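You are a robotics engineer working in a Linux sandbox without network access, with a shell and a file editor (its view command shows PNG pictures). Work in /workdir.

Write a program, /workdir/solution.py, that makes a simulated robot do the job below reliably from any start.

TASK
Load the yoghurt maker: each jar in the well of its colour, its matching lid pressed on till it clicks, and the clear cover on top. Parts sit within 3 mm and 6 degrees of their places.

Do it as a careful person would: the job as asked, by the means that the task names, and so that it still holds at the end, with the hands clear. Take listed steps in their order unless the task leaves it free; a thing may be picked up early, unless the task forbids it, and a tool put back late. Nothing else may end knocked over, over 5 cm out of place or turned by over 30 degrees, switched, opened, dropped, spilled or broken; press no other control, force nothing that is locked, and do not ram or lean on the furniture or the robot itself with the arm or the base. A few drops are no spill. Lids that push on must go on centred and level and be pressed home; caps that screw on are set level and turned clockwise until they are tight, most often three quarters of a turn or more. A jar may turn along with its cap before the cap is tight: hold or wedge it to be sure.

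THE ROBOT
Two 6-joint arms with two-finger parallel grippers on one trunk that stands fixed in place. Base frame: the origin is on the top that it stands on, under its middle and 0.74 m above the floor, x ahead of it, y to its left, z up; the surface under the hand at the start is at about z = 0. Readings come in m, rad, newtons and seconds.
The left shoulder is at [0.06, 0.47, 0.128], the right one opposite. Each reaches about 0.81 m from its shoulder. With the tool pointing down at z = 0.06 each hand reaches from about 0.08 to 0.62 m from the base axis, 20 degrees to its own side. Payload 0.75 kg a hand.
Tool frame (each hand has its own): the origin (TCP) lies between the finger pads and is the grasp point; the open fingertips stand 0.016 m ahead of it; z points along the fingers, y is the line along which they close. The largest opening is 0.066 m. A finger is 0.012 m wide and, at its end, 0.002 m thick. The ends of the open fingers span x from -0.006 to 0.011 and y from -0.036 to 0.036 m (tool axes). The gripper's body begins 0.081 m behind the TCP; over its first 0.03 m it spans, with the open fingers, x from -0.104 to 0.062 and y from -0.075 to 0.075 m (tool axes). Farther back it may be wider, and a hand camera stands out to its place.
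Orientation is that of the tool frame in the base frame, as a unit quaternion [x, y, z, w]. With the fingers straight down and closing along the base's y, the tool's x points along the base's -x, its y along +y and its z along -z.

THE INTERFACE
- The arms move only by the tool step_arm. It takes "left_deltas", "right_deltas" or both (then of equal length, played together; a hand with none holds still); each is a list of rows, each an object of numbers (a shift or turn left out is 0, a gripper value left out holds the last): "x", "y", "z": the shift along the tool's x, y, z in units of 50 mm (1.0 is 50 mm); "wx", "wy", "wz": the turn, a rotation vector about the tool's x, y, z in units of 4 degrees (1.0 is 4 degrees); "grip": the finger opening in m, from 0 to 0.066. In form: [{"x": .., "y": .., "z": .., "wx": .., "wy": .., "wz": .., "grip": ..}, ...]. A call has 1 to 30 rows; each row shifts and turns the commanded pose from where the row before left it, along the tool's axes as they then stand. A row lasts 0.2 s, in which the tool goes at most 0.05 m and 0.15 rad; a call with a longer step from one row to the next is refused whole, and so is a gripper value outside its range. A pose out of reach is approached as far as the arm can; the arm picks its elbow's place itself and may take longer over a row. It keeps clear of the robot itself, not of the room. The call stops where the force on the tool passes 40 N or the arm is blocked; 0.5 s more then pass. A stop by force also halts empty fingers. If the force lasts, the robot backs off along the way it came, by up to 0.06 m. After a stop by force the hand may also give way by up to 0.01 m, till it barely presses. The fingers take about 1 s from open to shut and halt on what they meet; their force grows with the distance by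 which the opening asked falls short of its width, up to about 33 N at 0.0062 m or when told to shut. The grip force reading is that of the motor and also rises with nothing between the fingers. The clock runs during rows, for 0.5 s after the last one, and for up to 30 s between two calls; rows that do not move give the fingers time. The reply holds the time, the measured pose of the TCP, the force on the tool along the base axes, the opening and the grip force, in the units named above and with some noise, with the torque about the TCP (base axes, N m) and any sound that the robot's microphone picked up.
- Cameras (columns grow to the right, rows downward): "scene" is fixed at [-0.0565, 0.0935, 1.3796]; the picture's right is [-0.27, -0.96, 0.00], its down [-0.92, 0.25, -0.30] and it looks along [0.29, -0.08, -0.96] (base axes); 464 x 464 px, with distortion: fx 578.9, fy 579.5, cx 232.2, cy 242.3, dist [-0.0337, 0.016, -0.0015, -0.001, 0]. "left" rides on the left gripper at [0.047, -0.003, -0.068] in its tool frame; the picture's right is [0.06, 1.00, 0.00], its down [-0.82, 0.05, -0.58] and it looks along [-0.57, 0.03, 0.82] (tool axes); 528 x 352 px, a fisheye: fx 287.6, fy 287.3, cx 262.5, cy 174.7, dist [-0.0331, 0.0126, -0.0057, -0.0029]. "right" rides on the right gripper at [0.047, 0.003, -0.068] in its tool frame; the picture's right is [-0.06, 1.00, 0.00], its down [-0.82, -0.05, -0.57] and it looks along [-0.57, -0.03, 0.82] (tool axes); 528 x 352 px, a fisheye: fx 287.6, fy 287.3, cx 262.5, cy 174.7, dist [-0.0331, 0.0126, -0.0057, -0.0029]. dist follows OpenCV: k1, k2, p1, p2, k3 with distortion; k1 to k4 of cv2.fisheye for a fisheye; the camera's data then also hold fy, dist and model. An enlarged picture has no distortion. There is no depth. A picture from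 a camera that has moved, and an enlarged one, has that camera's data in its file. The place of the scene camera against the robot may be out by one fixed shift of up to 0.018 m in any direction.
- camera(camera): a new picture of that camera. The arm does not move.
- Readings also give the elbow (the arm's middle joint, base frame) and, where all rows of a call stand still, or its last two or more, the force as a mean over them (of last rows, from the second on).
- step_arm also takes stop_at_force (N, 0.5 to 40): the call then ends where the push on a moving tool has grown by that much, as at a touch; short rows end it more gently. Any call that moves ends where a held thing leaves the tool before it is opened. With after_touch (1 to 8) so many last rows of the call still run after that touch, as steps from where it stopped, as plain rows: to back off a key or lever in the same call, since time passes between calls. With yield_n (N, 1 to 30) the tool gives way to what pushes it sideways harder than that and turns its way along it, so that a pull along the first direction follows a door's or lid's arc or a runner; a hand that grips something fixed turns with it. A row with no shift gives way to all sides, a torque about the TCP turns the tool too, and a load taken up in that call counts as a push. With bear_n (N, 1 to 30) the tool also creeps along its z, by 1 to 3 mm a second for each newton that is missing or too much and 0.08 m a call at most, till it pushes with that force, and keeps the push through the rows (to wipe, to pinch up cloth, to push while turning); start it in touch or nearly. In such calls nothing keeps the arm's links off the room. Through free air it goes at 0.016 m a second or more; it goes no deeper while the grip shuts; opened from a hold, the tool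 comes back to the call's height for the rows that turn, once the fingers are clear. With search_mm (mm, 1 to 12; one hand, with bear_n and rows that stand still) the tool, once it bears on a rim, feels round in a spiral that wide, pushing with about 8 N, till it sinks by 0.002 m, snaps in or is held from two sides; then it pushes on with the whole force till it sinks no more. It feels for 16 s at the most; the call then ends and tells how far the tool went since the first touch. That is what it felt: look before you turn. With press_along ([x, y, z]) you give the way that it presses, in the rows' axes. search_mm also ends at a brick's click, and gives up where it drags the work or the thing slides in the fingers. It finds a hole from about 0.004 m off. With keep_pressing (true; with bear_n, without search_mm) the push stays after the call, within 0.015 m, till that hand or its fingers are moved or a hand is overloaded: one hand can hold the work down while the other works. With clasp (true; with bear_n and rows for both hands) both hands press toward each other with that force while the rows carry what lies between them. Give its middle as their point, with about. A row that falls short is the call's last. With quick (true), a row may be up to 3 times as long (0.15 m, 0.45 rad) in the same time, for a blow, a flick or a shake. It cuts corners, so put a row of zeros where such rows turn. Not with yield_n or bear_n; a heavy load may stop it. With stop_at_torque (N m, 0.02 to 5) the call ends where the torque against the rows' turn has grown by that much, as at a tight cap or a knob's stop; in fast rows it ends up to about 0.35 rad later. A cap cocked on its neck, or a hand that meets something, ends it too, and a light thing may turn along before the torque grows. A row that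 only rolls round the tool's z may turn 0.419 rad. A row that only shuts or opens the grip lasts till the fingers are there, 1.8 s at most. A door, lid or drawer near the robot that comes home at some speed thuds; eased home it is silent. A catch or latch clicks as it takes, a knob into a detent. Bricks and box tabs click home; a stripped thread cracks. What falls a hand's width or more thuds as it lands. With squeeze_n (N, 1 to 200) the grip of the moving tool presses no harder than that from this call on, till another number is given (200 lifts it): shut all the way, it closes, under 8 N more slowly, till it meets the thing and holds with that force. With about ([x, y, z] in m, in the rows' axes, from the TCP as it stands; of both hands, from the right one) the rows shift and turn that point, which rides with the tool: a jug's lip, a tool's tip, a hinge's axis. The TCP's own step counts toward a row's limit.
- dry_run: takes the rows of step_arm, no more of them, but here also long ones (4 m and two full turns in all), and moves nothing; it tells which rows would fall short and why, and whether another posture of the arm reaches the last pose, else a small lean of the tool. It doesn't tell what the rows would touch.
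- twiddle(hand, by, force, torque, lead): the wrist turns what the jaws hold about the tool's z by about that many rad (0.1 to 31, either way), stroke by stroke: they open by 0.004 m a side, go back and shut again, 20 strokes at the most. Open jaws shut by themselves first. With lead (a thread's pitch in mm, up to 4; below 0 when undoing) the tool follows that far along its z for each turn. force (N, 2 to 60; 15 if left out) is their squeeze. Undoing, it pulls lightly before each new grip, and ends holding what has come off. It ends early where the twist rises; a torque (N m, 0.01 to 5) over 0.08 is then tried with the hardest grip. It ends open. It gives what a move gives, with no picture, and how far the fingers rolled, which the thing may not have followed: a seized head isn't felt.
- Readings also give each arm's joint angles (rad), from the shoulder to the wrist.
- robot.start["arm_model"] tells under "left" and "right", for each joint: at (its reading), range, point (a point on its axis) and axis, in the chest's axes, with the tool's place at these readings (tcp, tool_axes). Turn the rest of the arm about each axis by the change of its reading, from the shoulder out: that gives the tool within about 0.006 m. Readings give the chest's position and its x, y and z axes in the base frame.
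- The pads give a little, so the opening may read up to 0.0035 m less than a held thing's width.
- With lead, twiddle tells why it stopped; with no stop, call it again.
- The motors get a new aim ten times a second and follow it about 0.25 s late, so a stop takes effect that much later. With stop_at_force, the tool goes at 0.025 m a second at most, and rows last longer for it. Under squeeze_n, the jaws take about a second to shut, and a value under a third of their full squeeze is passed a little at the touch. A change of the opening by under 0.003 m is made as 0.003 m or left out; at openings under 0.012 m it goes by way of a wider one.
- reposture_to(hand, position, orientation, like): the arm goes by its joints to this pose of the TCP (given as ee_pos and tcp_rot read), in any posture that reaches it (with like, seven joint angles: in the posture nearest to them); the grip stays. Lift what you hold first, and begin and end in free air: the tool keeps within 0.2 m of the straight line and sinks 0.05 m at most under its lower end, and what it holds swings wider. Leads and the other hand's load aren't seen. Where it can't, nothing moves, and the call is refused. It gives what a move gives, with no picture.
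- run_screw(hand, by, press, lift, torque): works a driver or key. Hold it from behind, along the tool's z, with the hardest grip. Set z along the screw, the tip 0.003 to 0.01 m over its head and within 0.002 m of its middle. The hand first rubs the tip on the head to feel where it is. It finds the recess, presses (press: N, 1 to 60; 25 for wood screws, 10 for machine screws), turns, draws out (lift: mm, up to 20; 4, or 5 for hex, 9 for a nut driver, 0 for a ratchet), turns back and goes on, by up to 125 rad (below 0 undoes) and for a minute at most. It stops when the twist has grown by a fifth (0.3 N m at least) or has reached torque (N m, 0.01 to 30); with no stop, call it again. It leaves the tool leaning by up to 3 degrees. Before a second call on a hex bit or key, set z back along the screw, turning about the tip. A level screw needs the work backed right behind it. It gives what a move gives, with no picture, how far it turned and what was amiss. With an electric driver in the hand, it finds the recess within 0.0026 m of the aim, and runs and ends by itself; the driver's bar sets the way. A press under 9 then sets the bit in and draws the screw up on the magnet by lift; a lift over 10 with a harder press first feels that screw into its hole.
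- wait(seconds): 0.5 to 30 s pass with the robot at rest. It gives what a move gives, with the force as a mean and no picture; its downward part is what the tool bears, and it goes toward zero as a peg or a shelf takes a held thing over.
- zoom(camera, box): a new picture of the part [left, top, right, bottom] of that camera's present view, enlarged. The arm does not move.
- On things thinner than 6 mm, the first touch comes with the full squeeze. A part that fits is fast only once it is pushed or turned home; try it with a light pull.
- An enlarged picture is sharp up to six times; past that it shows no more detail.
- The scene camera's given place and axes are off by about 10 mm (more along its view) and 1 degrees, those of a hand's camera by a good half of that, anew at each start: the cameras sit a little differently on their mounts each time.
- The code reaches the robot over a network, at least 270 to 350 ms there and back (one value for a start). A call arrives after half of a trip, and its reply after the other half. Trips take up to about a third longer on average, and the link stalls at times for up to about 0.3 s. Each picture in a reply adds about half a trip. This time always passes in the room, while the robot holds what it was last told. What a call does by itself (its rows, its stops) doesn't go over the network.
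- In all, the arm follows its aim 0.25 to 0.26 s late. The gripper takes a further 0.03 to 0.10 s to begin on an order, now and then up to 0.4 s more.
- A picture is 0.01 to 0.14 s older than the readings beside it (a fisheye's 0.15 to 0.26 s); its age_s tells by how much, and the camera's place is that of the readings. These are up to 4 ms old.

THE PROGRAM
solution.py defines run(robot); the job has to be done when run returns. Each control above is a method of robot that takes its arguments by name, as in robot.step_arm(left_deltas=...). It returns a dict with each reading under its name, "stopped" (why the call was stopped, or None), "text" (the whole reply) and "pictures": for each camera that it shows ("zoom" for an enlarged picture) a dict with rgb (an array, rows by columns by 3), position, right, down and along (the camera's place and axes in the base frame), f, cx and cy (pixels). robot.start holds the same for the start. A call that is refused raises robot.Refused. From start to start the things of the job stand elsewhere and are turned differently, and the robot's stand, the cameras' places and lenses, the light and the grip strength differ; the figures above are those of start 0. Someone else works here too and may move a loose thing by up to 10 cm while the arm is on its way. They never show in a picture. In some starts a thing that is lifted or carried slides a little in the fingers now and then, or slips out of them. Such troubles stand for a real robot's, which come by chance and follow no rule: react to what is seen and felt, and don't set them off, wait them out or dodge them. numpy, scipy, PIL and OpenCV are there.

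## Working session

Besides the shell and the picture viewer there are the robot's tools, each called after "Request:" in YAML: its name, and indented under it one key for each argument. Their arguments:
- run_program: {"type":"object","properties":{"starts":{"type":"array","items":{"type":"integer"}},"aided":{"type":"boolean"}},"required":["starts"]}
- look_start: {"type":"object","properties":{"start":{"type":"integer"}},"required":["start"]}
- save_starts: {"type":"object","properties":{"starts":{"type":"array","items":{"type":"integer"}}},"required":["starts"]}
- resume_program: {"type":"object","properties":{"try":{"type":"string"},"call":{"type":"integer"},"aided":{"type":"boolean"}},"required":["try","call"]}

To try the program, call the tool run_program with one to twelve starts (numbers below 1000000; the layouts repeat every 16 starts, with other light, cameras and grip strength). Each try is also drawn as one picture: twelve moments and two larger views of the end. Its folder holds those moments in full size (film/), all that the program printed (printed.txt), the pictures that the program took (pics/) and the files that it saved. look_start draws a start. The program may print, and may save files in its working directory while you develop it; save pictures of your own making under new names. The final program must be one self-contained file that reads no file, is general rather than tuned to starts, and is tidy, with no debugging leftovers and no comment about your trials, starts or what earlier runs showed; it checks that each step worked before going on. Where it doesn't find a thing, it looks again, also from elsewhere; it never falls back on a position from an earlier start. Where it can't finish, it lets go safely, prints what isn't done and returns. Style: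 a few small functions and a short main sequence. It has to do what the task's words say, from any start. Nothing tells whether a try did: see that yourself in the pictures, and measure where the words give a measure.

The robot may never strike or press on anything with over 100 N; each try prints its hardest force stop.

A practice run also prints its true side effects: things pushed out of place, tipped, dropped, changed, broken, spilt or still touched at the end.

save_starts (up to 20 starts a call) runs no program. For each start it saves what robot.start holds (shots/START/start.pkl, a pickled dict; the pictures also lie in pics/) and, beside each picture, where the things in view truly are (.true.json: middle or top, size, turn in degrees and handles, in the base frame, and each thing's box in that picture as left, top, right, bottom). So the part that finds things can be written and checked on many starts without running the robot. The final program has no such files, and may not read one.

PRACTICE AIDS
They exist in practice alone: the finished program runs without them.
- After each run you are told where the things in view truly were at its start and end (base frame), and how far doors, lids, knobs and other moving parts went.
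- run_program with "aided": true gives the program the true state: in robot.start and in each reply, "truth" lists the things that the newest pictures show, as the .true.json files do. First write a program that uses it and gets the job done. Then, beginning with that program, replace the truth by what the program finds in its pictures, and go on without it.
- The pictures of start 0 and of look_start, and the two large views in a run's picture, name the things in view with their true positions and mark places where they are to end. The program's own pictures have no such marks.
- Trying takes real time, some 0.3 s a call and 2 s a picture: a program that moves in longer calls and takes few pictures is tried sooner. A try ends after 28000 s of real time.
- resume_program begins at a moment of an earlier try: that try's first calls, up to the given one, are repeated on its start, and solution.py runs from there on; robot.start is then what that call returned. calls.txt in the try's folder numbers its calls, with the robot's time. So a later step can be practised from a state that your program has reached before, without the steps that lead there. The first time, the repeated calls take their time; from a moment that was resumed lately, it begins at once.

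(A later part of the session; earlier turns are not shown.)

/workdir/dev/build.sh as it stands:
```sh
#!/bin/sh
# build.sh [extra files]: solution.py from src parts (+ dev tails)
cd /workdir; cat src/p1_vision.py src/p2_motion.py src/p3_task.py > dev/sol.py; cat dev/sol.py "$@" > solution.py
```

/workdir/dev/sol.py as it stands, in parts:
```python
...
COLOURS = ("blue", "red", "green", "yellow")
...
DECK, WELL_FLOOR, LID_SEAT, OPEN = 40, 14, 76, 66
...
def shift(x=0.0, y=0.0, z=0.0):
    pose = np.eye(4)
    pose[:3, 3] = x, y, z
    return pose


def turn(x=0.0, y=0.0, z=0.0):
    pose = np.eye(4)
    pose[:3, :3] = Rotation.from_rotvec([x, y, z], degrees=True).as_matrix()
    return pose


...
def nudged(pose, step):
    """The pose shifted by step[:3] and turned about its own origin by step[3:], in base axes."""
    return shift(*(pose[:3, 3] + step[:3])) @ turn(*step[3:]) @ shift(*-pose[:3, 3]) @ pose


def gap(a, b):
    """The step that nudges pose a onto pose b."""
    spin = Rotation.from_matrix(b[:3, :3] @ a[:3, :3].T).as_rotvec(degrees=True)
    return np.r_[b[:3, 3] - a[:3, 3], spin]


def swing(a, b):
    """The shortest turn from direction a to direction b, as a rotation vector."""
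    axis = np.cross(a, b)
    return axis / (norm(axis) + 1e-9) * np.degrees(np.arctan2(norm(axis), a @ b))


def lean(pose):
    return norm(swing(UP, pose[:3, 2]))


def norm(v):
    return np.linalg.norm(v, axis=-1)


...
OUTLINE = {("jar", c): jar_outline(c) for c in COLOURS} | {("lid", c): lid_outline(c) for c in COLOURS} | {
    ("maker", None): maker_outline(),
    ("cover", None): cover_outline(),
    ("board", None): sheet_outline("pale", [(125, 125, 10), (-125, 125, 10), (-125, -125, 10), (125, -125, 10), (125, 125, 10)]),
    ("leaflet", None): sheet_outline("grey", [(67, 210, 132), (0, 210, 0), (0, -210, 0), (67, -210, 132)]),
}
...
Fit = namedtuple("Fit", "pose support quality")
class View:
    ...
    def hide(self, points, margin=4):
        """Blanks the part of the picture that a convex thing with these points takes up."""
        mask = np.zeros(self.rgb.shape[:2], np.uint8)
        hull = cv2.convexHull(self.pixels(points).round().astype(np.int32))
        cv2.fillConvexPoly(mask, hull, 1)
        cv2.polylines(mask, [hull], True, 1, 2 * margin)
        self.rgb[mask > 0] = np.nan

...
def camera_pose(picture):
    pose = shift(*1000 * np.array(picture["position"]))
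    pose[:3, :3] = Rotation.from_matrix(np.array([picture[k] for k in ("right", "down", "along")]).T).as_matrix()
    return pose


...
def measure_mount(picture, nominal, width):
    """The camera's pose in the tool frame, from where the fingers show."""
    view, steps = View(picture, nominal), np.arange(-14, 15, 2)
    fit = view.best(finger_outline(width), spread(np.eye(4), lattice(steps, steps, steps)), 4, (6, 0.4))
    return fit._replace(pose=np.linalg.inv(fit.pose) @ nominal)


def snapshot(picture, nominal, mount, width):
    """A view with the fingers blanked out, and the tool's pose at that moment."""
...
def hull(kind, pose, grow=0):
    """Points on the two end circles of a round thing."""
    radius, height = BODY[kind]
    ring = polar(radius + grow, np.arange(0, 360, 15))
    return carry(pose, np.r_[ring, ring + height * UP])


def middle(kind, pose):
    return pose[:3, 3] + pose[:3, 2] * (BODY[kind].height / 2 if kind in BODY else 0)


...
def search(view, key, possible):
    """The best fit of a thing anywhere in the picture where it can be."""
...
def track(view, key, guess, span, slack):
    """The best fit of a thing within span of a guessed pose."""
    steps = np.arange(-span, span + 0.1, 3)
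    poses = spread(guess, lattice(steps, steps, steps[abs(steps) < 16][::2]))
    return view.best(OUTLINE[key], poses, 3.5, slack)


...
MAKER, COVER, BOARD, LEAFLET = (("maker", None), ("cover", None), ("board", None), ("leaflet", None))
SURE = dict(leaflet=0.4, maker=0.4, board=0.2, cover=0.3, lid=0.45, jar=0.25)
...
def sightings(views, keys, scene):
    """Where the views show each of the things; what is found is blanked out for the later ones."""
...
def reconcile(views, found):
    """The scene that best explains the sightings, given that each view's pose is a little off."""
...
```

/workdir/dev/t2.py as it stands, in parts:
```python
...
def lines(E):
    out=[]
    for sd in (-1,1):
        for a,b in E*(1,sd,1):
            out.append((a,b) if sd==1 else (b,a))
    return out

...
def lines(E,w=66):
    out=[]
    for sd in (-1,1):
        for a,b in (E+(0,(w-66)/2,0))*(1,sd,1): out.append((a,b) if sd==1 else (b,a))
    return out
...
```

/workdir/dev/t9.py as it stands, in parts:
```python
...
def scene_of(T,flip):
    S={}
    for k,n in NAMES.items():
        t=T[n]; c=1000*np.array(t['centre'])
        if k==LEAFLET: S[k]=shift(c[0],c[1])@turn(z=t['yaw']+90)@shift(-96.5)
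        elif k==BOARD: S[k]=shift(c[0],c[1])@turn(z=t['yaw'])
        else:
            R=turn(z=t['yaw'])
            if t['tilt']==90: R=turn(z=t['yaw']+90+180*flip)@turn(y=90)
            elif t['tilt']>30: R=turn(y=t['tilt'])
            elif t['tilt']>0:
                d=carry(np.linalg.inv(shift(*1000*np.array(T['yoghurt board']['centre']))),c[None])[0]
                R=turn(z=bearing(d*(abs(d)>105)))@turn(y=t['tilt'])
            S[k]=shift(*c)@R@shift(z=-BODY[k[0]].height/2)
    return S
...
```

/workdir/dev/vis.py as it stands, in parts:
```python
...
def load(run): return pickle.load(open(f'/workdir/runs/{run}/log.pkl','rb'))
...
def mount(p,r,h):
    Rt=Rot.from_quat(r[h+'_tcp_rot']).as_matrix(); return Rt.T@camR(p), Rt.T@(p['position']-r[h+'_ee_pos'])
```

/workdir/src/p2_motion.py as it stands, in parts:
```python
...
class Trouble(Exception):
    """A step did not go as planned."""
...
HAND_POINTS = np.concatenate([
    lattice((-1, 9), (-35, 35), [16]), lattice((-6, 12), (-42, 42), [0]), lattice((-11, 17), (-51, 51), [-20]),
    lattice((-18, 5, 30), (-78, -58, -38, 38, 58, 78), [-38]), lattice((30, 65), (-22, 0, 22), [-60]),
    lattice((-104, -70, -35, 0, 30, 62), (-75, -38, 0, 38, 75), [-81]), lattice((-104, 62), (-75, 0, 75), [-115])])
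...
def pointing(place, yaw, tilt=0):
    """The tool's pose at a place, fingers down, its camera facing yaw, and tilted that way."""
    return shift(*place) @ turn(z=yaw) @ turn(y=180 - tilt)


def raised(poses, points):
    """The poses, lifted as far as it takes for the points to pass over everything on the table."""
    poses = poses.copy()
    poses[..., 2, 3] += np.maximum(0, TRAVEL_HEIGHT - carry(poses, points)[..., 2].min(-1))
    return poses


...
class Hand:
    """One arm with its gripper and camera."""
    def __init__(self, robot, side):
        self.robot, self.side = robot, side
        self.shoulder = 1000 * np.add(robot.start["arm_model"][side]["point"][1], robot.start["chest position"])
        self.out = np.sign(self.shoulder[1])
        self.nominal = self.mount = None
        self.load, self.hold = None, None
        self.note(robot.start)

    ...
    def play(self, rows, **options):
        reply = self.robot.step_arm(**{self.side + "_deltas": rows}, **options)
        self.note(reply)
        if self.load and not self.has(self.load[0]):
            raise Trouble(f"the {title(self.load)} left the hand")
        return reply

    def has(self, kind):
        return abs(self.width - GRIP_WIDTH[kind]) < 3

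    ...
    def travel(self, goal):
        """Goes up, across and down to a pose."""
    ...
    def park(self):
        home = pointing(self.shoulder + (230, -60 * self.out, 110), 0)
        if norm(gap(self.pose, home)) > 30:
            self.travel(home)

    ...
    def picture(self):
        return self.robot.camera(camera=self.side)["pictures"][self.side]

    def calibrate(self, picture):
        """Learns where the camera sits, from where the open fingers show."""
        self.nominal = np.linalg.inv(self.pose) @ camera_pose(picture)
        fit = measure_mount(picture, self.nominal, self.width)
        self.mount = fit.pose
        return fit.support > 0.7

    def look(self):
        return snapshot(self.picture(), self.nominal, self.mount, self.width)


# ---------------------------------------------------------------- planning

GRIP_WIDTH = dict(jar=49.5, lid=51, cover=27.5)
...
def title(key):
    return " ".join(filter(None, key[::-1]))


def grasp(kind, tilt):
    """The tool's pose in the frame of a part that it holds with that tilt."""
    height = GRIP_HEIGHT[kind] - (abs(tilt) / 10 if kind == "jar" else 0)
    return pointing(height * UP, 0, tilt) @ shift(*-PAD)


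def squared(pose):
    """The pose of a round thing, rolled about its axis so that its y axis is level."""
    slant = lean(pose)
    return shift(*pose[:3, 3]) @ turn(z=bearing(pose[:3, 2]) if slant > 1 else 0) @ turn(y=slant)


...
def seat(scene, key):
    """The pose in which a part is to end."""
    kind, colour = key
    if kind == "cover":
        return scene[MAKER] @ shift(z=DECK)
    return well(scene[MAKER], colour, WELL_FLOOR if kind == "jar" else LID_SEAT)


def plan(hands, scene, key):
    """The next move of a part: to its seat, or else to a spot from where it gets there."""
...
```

```bash
cd /workdir && sed -i "s/        t=T\[n\]; c=1000/        if n not in T: continue\n        t=T[n]; c=1000/" dev/t9.py && (cd dev && python3 t9.py 7 8 9 10 11 12 13 14 15)
cat > src/p3_task.py <<'E'


# ---------------------------------------------------------------- looking around

STATIONS = ([(380, 250, 0, 15), (310, 250, 0, 10), (210, 250, 0, 5), (100, 250, 0, 0)],
            [(200, 400, -40, 0), (330, 400, -40, 10), (330, 130, 20, 10), (170, 140, 20, 0)])


def survey(hands, wanted, scene):
    """Looks over the table, from more places if need be, and enters what it finds in the scene."""
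    shots = []
    for stations in STATIONS:
        for hand in hands:
            hand.park()
        for hand in hands:
            for x, y, yaw, tilt in stations:
                hand.travel(pointing((x, y * hand.out, 300), yaw * hand.out, tilt))
                shots.append((hand, hand.picture()))
                hand.calibrate(shots[-1][1])
            hand.park()
        views = [hand.view(picture) for hand, picture in shots]
        found = reconcile(views, sightings(views, wanted, {}))
        if all(key in found for key in wanted):
            break
    for key in wanted:
        scene.pop(key, None)
    for key, pose in found.items():
        scene[key] = pose if key[0] == "jar" and lean(pose) > 20 else onto(pose, shift(*pose[:3, 3]))


def onto(pose, target):
    """The pose, brought to the target's place and axis without a roll about that axis."""
    return nudged(pose, np.r_[target[:3, 3] - pose[:3, 3], swing(pose[:3, 2], target[:3, 2])])


def sight(view, key, guess, span, slack):
    """The pose of a thing that should be near the guess."""
    fit = track(view, key, guess, span, slack)
    if fit.support < 0.5 or fit.quality < 0.12:
        fit = search(view, key, lambda places: norm(places - guess[:3, 3]) < 130)
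        if fit.quality < SURE[key[0]]:
            raise Trouble(f"the {title(key)} is not where it was")
    return fit.pose


# ---------------------------------------------------------------- taking and setting down

def take(move, scene, key):
    """Closes in on a part, looking at each stage, and grips it. False if it lies otherwise than planned."""
    hand, grip = move.hand, grasp(key[0], move.tilt)
    planned = squared(scene[key]) @ turn(z=move.roll)
    hand.travel(planned @ grip @ shift(15, 0, -90))
    pose = onto(planned, sight(hand.look(), key, planned, 30, (15, 15)))
    if norm(middle(key[0], pose) - middle(key[0], planned)) > 30 or norm(gap(pose, planned)[3:]) > 13:
        scene[key] = pose
        return False
    for back in (45, 22, 0):
        for _ in range(3):
            hand.move(pose @ grip @ shift(z=-back), 12, 2)
            view = hand.look()
            last, pose = pose, onto(pose, sight(view, key, pose, 9, (5, 1.5)))
            if norm(gap(last, pose)[:3]) > 15:
                scene[key] = pose
                hand.move(hand.pose @ shift(z=back - 80), 15, 8)
                return False
            if norm(gap(view.tool, pose @ grip @ shift(z=-back))[:3]) < 2.5 + back / 20:
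                break
    hand.grip(0)
    if not hand.has(key[0]):
        raise Trouble(f"the {title(key)} is not in the grip")
    hand.load, hand.hold = key, np.linalg.inv(view.tool) @ pose
    return True


def see_load(hand):
    """Looks, measures how the part sits in the fingers, and blanks it out of the view."""
    view = hand.look()
    fit = track(view, hand.load, view.tool @ hand.hold, 6, (4, 4))
    if fit.support > 0.4:
        hand.hold = np.linalg.inv(view.tool) @ onto(view.tool @ hand.hold, fit.pose)
    if hand.load != COVER:
        view.hide(hull(hand.load[0], view.tool @ hand.hold, 1))
    return view


def steer(hand, target):
    """The tool pose that brings the part in the hand to a target."""
    return onto(hand.pose @ hand.hold, target) @ np.linalg.inv(hand.hold)


def bring(move, key):
    """Carries the part to above its target."""
    hand = move.hand
    tool = move.target @ turn(z=move.target_roll) @ np.linalg.inv(hand.hold)
    hand.travel(raised(tool, np.r_[HAND_POINTS, hull(key[0], hand.hold)]))


def bear(hand, force, seconds, **options):
    """Presses straight down."""
    return hand.play([{}] * int(seconds * 5), bear_n=force, press_along=[float(v) for v in -hand.pose[2, :3]], **options)


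def let_go(hand):
    hand.load = None
    hand.grip(min(OPEN, hand.width + 12))
    hand.move(hand.pose @ shift(z=-45), 12, 8)
    hand.grip(OPEN)


def set_down(move, scene, key):
    hand = move.hand
    bring(move, key)
    see_load(hand)
    hand.move(shift(z=22) @ steer(hand, move.target), 20, 4)
    bear(hand, 3, 2.4)
    scene[key] = hand.pose @ hand.hold
    let_go(hand)


def line_up(hand, scene, key, heights):
    """Lowers the part over its seat in stages, looking at both, till it is centred and level."""
    for height in heights:
        for _ in range(5):
            view = see_load(hand)
            scene[MAKER] = see_maker(view, scene, key)
            target = seat(scene, key) @ shift(z=height)
            off = gap(view.tool @ hand.hold, onto(view.tool @ hand.hold, target))
            if norm(off[:2]) < 0.6 + (height - heights[-1]) / 3 and abs(off[2]) < 2.5 and norm(off[3:]) < 2:
                break
            hand.move(steer(hand, target), 10, 0.8)
            if height > heights[-1]:
                break


def see_maker(view, scene, key):
    maker = sight(view, MAKER, scene[MAKER], 24, (10, 4))
    for other, pose in scene.items():
        if other[1] and other != key and norm(gap(pose, scene[MAKER])[:2]) < 80:
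            view.hide(hull(other[0], seat({MAKER: maker}, other)), 2)
    return view.fit(OUTLINE[MAKER], maker, (5, 3), (3, 2, 2)).pose


def fit_jar(move, scene, key):
    hand = move.hand
    bring(move, key)
    line_up(hand, scene, key, (50, 31))
    bear(hand, 10, 4, search_mm=5)
    let_go(hand)
    scene[key] = seat(scene, key)


def fit_lid(move, scene, key):
    hand = move.hand
    bring(move, key)
    line_up(hand, scene, key, (15,))
    bear(hand, 28, 3)
    let_go(hand)
    scene[key] = seat(scene, key)


def fit_cover(move, scene, key):
    hand = move.hand
    bring(move, key)
    line_up(hand, scene, key, (60, 16))
    bear(hand, 4, 3)
    let_go(hand)
    scene[key] = seat(scene, key)


def install(hands, scene, key):
    for _ in range(8):
        move = plan(hands, scene, key)
        for hand in hands:
            if hand is not move.hand:
                hand.park()
        if take(move, scene, key):
            if move.final:
                return dict(jar=fit_jar, lid=fit_lid, cover=fit_cover)[key[0]](move, scene, key)
            set_down(move, scene, key)
    raise Trouble(f"the {title(key)} does not get to its seat")


def run(robot):
    hands, scene = [Hand(robot, side) for side in ("left", "right")], {}
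    survey(hands, list(OUTLINE), scene)
    for key in [(kind, colour) for kind in ("jar", "lid") for colour in COLOURS] + [COVER]:
        install(hands, scene, key)
    for hand in hands:
        hand.park()
E
python3 - <<'E'
s=open('/workdir/src/p2_motion.py').read()
a=s.index("    def calibrate"); b=s.index("# ---------------------------------------------------------------- planning")
s=s[:a]+'''    def calibrate(self, picture):
        """Learns where the camera sits, if the open fingers show better in this picture than before."""
        self.nominal = np.linalg.inv(self.pose) @ camera_pose(picture) if self.nominal is None else self.nominal
        self.mount = max(self.mount, measure_mount(picture, self.nominal, self.width), key=lambda fit: fit.support)

    def view(self, picture):
        return snapshot(picture, self.nominal, self.mount.pose, self.width)

    def look(self):
        return self.view(self.picture())


'''+s[b:]
s=s.replace("self.nominal = self.mount = None","self.nominal, self.mount = None, Fit(None, -1, 0)")
open('/workdir/src/p2_motion.py','w').write(s)
E
cat > dev/dbg.py <<'E'


# ======== dev tail
import pickle, traceback, time
np.set_printoptions(precision=1,suppress=True,linewidth=200)
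NAMES={('jar','blue'):'blueberry yoghurt jar',('jar','red'):'cherry yoghurt jar',('jar','green'):'apple yoghurt jar',('jar','yellow'):'lemon yoghurt jar',('maker',None):'yoghurt maker',('cover',None):'clear cover',('board',None):'yoghurt board',('leaflet',None):'yoghurt leaflet'}|{('lid',c):c+' jar lid' for c in COLOURS}
class Logger:
    def __init__(s,robot):
        s.r=robot; s.start=robot.start; s.Refused=robot.Refused; s.log=[('start',{},robot.start)]; s.last=dict(robot.start); s.T={}; s.notes=[]; s.lines=[]
    def __getattr__(s,n):
        f=getattr(s.r,n)
        def g(**k):
            r=f(**k); s.log.append((n,k,r)); s.last.update(r)
            for t in r.get('truth',[]): s.T[t['name']]=t
            if r.get('stopped') or r.get('heard'): say('   !',n,r.get('stopped'),r.get('heard'))
            return r
        return g
def say(*a): LG.lines.append('[%d] '%(len(LG.log)-1)+' '.join(map(str,a)))
def tc(key):
    t=LG.T.get(NAMES[key]); return (1000*np.array(t['centre']),t['tilt']) if t else (np.full(3,np.nan),np.nan)
def seat_err(key):
    m=LG.T.get(NAMES[MAKER])
    if not m: return ''
    M=shift(*1000*np.array(m['centre'][:2]))@turn(z=m['yaw']); c,t=tc(key)
    return '%s t%s'%(c-middle(key[0],seat({MAKER:M},key)),t)
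def wrapf(name,after=None,before=None):
    f=globals()[name]
    def g(*a,**k):
        if before: before(*a,**k)
        r=f(*a,**k)
        if after: after(r,*a,**k)
        return r
    globals()[name]=g
def note(kind,view,key,fit): LG.notes.append((len(LG.log)-1,kind,key,fit,view.eye,view.tool))
wrapf('plan',lambda m,h,s,key:say('PLAN',title(key),m.hand.side,'tilt',m.tilt,'roll',m.roll,'to',m.target[:3,3],'final' if m.final else '','cost',np.array(plan.cost)))
wrapf('track',lambda f,v,key,g,*a:(note('track',v,key,f),say('  track',title(key),'s%d q%d'%(100*f.support,100*f.quality),gap(g,onto(g,f.pose)))))
wrapf('take',lambda r,m,s,key:say(' took',r,'w %.1f'%m.hand.width,gap(np.linalg.inv(grasp(key[0],m.tilt)),m.hand.hold) if r else ''))
wrapf('survey',lambda r,h,w,s:(LG.notes.append((len(LG.log)-1,'scene',dict(s),[(x.nominal,x.mount) for x in h])),say('SURVEY missing',[k for k in w if k not in s],[(gap(x.nominal,x.mount.pose)[:3],round(x.mount.support,2)) for x in h])))
wrapf('line_up',lambda r,h,s,key,*a:say(' lined up',seat_err(key),'hold',h.hold[:3,3]))
_z=[0]
wrapf('bear',lambda r,h,*a,**k:say(' bear',a,k,'moved',h.pose[:3,3]-_z[0],'F',r[h.side+'_force'],[l for l in r['text'].split('\n') if ':' not in l[:22]]),lambda h,*a,**k:_z.__setitem__(0,h.pose[:3,3]))
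def _lg(r,h):
    if LG.T: LG.camera(camera=h.side); say(' let go',title(_k[0]) if _k[0] else '',tc(_k[0]) if _k[0] else '',seat_err(_k[0]) if _k[0] else '')
_k=[None]
wrapf('let_go',_lg,lambda h:_k.__setitem__(0,h.load))
_run=run
def run(robot):
    global LG
    LG=Logger(robot)
    try: (globals().get('experiment') or _run)(LG)
    except Exception: say(traceback.format_exc()); print(traceback.format_exc()[-300:])
    finally:
        pickle.dump(LG.log,open('log.pkl','wb')); pickle.dump([tuple(tuple(x) if isinstance(x,Fit) else x for x in n) if n[1]!='scene' else (n[0],n[1],n[2],[(a,tuple(b)) for a,b in n[3]]) for n in LG.notes],open('notes.pkl','wb')); open('trace.txt','w').write('\n'.join(LG.lines)+'\n')
E
dev/build.sh dev/dbg.py
```

```text
7 0 4s  |jb L-90:243(126,165 ly) L-45:188(90,165) L0:1 |jr L15:86 |jg L10:23 |jy L5:18 |lb L5:13 |lr L15:91 |lg L5:33 |ly L5:18 |c  R15:62
7 1 1s  |jb L-45:182(90,165) L0:1
8 0 13s  |jb L90:405(79,-109 ly) R-45:233(90,-195) R0:7 |jr L0:100(165,0) R0:0 |jg L0:100(165,0) R0:0 |jy L0:121(165,0) R5:21 |lb L15:103 |lr L5:113 R0:11 |lg L5:113 R0:11 |ly L-10:120 R5:19 |c  R0:30
8 1 1s  |jb L-45:263(135,-75) R0:7
9 0 8s  |jb L-45:188(90,195) L5:10 |jr L15:76 |jg L0:138(135,75) R10:38 |jy L0:146(135,75) R10:45 |lb L5:15 |lr L15:65 |lg L0:135 R10:32 |ly L15:118 |c  R0:27
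9 1 3s  |jb L90:263(79,109 ly) L-45:189(90,195) L5:10
10 0 12s  |jb L0:108(150,15) R0:7 |jr L0:101(150,15) R0:0 |jg L0:101(150,15) R0:0 |jy L0:121(150,15) R0:21 |lb R15:101 |lr L-15:125 R0:9 |lg L0:111 R0:9 |ly L15:68 |c  R0:29
11 0 9s  |jb L90:264(64,175 ly) R-45:185(90,-195) R0:8 |jr L-15:121(150,15) R0:0 |jg L0:101(150,15) R0:0 |jy L15:59 |lb L15:85 |lr L0:134 R0:22 |lg L0:134 R0:22 |ly L15:43 |c  R0:31
11 1 3s  |jb L-85:244(115,124 ly) L55:202(150,15) R0:8
12 0 10s  |jb L0:111(150,0) R0:4 |jr L-5:108(150,0) R0:1 |jg L0:108(150,0) R0:1 |jy L-45:234(90,165) L15:52 |lb L5:164 R5:40 |lr R10:44 |lg L0:122 R10:22 |ly L15:38 |c  R0:28
12 1 1s  |jy L55:252(150,0) R0:1
13 0 8s  |jb L-45:225(135,-75) R0:4 |jr L10:104(165,0) R0:0 |jg L0:100(165,0) R0:0 |jy L15:65 |lb L5:125 R0:24 |lr L5:114 R0:13 |lg L5:114 R0:13 |ly L15:45 |c  R0:31
13 1 1s  |jb L55:183(90,-195) R0:4
14 0 4s  |jb L60:253(480,270) L5:16 |jr L-10:210(345,30) R15:66 |jg L15:96 |jy L5:18 |lb L-5:99 |lr L15:133 |lg L15:72 |ly L-5:61 |c  R0:27
14 1 3s  |jb L-80:255(480,234 ly) L-45:186(450,330) L5:15
15 0 1s  |jb L0:7 |jr L15:97 |jg L10:29 |jy L5:14 |lb L10:35 |lr L15:94 |lg L10:34 |ly L-5:43 |c  R15:62
```

Request:
run_program:
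  starts: [6]
  aided: true

```text
start 6: the program ran to its end; ended at 180 s after 115 calls; force stops 0; side effects: none; picture: runs/010_start6/film.png
truly, at the start (base frame, m): yoghurt maker middle [0.286, 0.021, 0.025], turned -90.0 degrees; cherry yoghurt jar middle [0.468, 0.27, 0.046], turned 130.0 degrees; blueberry yoghurt jar middle [0.411, 0.382, 0.046], turned 87.0 degrees; lemon yoghurt jar middle [0.344, 0.367, 0.046], turned -90.0 degrees; apple yoghurt jar middle [0.369, 0.29, 0.046], turned 75.0 degrees; clear cover middle [0.254, -0.258, 0.041], turned -102.0 degrees; red jar lid middle [0.357, 0.212, 0.018], turned 107.0 degrees; blue jar lid middle [0.247, 0.178, 0.018], turned -101.0 degrees; yellow jar lid middle [0.261, 0.367, 0.018], turned 90.0 degrees; green jar lid middle [0.24, 0.284, 0.018], turned -46.0 degrees; yoghurt board middle [0.344, 0.284, 0.005], turned -90.0 degrees; light switch rocker middle [0.735, 0.5, 0.353], turned to -7.0 degrees (shut -7.0, open 7.0)
truly, at the end (base frame, m): yoghurt maker middle [0.286, 0.021, 0.025], turned -90.0 degrees; cherry yoghurt jar middle [0.326, -0.018, 0.05], turned 30.0 degrees; blueberry yoghurt jar middle [0.326, 0.06, 0.05], turned -78.0 degrees; lemon yoghurt jar middle [0.344, 0.367, 0.046], turned -90.0 degrees; apple yoghurt jar middle [0.369, 0.29, 0.046], turned 75.0 degrees; clear cover middle [0.254, -0.258, 0.041], turned -102.0 degrees; red jar lid middle [0.357, 0.212, 0.018], turned 107.0 degrees; blue jar lid middle [0.247, 0.178, 0.018], turned -101.0 degrees; yellow jar lid middle [0.261, 0.367, 0.018], turned 90.0 degrees; green jar lid middle [0.24, 0.284, 0.018], turned -46.0 degrees; yoghurt board middle [0.344, 0.284, 0.005], turned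 -90.0 degrees; yoghurt leaflet middle [0.589, -0.035, 0.133], turned -89.0 degrees
truly, parts that move: light switch rocker turns from -7 (shut) to 7 (open) degrees: -7 at the start, -7 to -7 on the way, -7 at the end

    pose = onto(planned, sight(hand.look(), key, planned, 30, (15, 15)))
                         ~~~~~^^^^^^^^^^^^^^^^^^^^^^^^^^^^^^^^^^^^^^^^^
  File "solution.py", line 751, in sight
    raise Trouble(f"the {title(key)} is not where it was")
<run_path>.Trouble: the green jar is not where it was
```

```bash
cd /workdir && ls && wc -l src/*.py dev/dbg.py && cat runs/010_start6/trace.txt | tail -60
```

```text
dev
pics
runs
shots
solution.py
src
start0
  457 src/p1_vision.py
  252 src/p2_motion.py
  189 src/p3_task.py
   53 dev/dbg.py
  951 total
[32] PLAN blue jar left tilt 0 roll 30 to [329.1  63.2  17. ] final cost [0.7 0.7]
[35]   track blue jar s70 q21 [ 4.4 -9.6  4.9 -1.1 -1.6  0. ]
[38]   track blue jar s62 q16 [-1.3  0.5 -1.7 -0.3  0.8 -0. ]
[40]   track blue jar s62 q16 [-0.6  0.7 -0.1 -0.2  0.1 -0. ]
[42]   track blue jar s71 q24 [-0.2  0.9 -0.1  0.1 -0.2  0. ]
[43]  took True w 48.6 [-0.1  1.3 -0.1 -0.  -0.4  0.1]
[48]   track blue jar s63 q5 [-1.1  0.7  1.5  0.2  0.2  0. ]
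[48]   track maker s94 q32 [ -7.3 -11.3   1.   -2.6   1.8  -0. ]
[52]   track blue jar s56 q15 [-0.7  0.9  0.   0.7  0.7 -0.1]
[52]   track maker s92 q38 [ 2.2  2.9 -2.7  2.3 -2.7  0.1]
[56]   track blue jar s55 q14 [ 3.7  2.7  1.   2.4 -3.4  0.1]
[56]   track maker s85 q43 [-0.6  0.3  0.  -0.1  0.3 -0. ]
[60]   track blue jar s24 q2 [-2.6  6.1 -6.   0.1  1.9 -0.1]
[60]   track maker s83 q38 [ 0.2  0.4  0.5  0.3 -0.4  0. ]
[60]  lined up [-1.6 -2.6 29. ] t5 hold [ 7.9 -0.3 57.3]
[61]    ! step_arm stopped in row 20 (left hand): it sank and bears again, or is held from two sides; the commanded pose is now the measured one None
[61]  bear (10, 4) {'search_mm': 5} moved [  3.4   4.  -26.9] F [4.2, -7.0, 5.8] ["left joints allow a turn about the tool's z of: [1.571, -4.363]", 'the left tool went since the first touch: [0.0016, 0.0059, -0.0252]', 'stopped in row 20 (left hand): it sank and bears again, or is held from two sides; the commanded pose is now the measured one']
[66]  let go blue jar (array([326.,  60.,  50.]), 0) [ 0.4 -0.6  0. ] t0
[66] PLAN red jar left tilt 10 roll 15 to [324.7 -24.5  17.9] final cost [58.7  1.6]
[70]   track red jar s54 q25 [ -3.1 -11.8   3.2  -2.9   1.2   0. ]
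[74]   track red jar s64 q27 [ 0.4  2.3 -0.4  0.9 -1.1  0. ]
[77]   track red jar s65 q33 [-0.   0.2  0.4 -0.3 -0.7  0. ]
[79]   track red jar s74 q42 [-0.3  0.7 -0.1  0.1  0.2 -0. ]
[80]  took True w 49.0 [0.  1.8 0.7 0.  0.2 0.1]
[85]   track red jar s84 q49 [-1.8 -0.1  0.6  0.5  0.2  0. ]
[85]   track maker s95 q41 [-3.5 -2.1 -0.5  0.2  0.4 -0. ]
[89]   track red jar s88 q51 [ 0.3 -0.2 -0.1 -0.1 -0.3  0. ]
[89]   track maker s91 q41 [ 0.4  0.8 -0.1 -1.   0.  -0. ]
[92]   track red jar s67 q26 [ 0.2 -0.3 -0.  -0.2 -0.1  0. ]
[92]   track maker s80 q37 [ 0.   0.5  0.6  0.8  0.7 -0. ]
[96]   track red jar s65 q28 [ 0.1 -0.2 -0.  -0.2 -0.2  0. ]
[96]   track maker s82 q38 [ 0.1 -0.  -0.2 -0.1 -0.3  0. ]
[98]   track red jar s62 q25 [-0. -0.  0. -0. -0.  0.]
[98]   track maker s82 q38 [-0.3 -0.5 -0.5 -0.2 -0.2  0. ]
[102]   track red jar s64 q26 [-0.1  0.1 -0.   0.1  0.1 -0. ]
[102]   track maker s82 q37 [ 0.5  0.1 -0.3 -0.6 -0.3  0. ]
[105]  lined up [-2.6 -1.4 32. ] t1 hold [11.3  0.4 58.6]
[106]  bear (10, 4) {'search_mm': 5} moved [  2.4   3.2 -32.3] F [-7.6, 5.0, 7.8] ["left joints allow a turn about the tool's z of: [2.443, -3.491]", 'the left tool went since the first touch: [-0.0005, 0.0028, -0.0001]']
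[111]  let go red jar (array([326., -18.,  50.]), 0) [0.4 0.6 0. ] t0
[111] PLAN green jar left tilt 5 roll 300 to [242.6 -26.4  17.7] final cost [14.3  0.4]
[115]   track green jar s66 q9 [ 0.7 -7.6  4.5 -0.9 -0.3  0. ]
[115] Traceback (most recent call last):
  File "solution.py", line 948, in run
    try: (globals().get('experiment') or _run)(LG)
         ~~~~~~~~~~~~~~~~~~~~~~~~~~~~~~~~~~~~~^^^^
  File "solution.py", line 896, in run
    install(hands, scene, key)
    ~~~~~~~^^^^^^^^^^^^^^^^^^^
  File "solution.py", line 885, in install
    if take(move, scene, key):
       ~~~~^^^^^^^^^^^^^^^^^^
  File "solution.py", line 928, in g
    r=f(*a,**k)
  File "solution.py", line 762, in take
    pose = onto(planned, sight(hand.look(), key, planned, 30, (15, 15)))
                         ~~~~~^^^^^^^^^^^^^^^^^^^^^^^^^^^^^^^^^^^^^^^^^
  File "solution.py", line 751, in sight
    raise Trouble(f"the {title(key)} is not where it was")
<run_path>.Trouble: the green jar is not where it was
```

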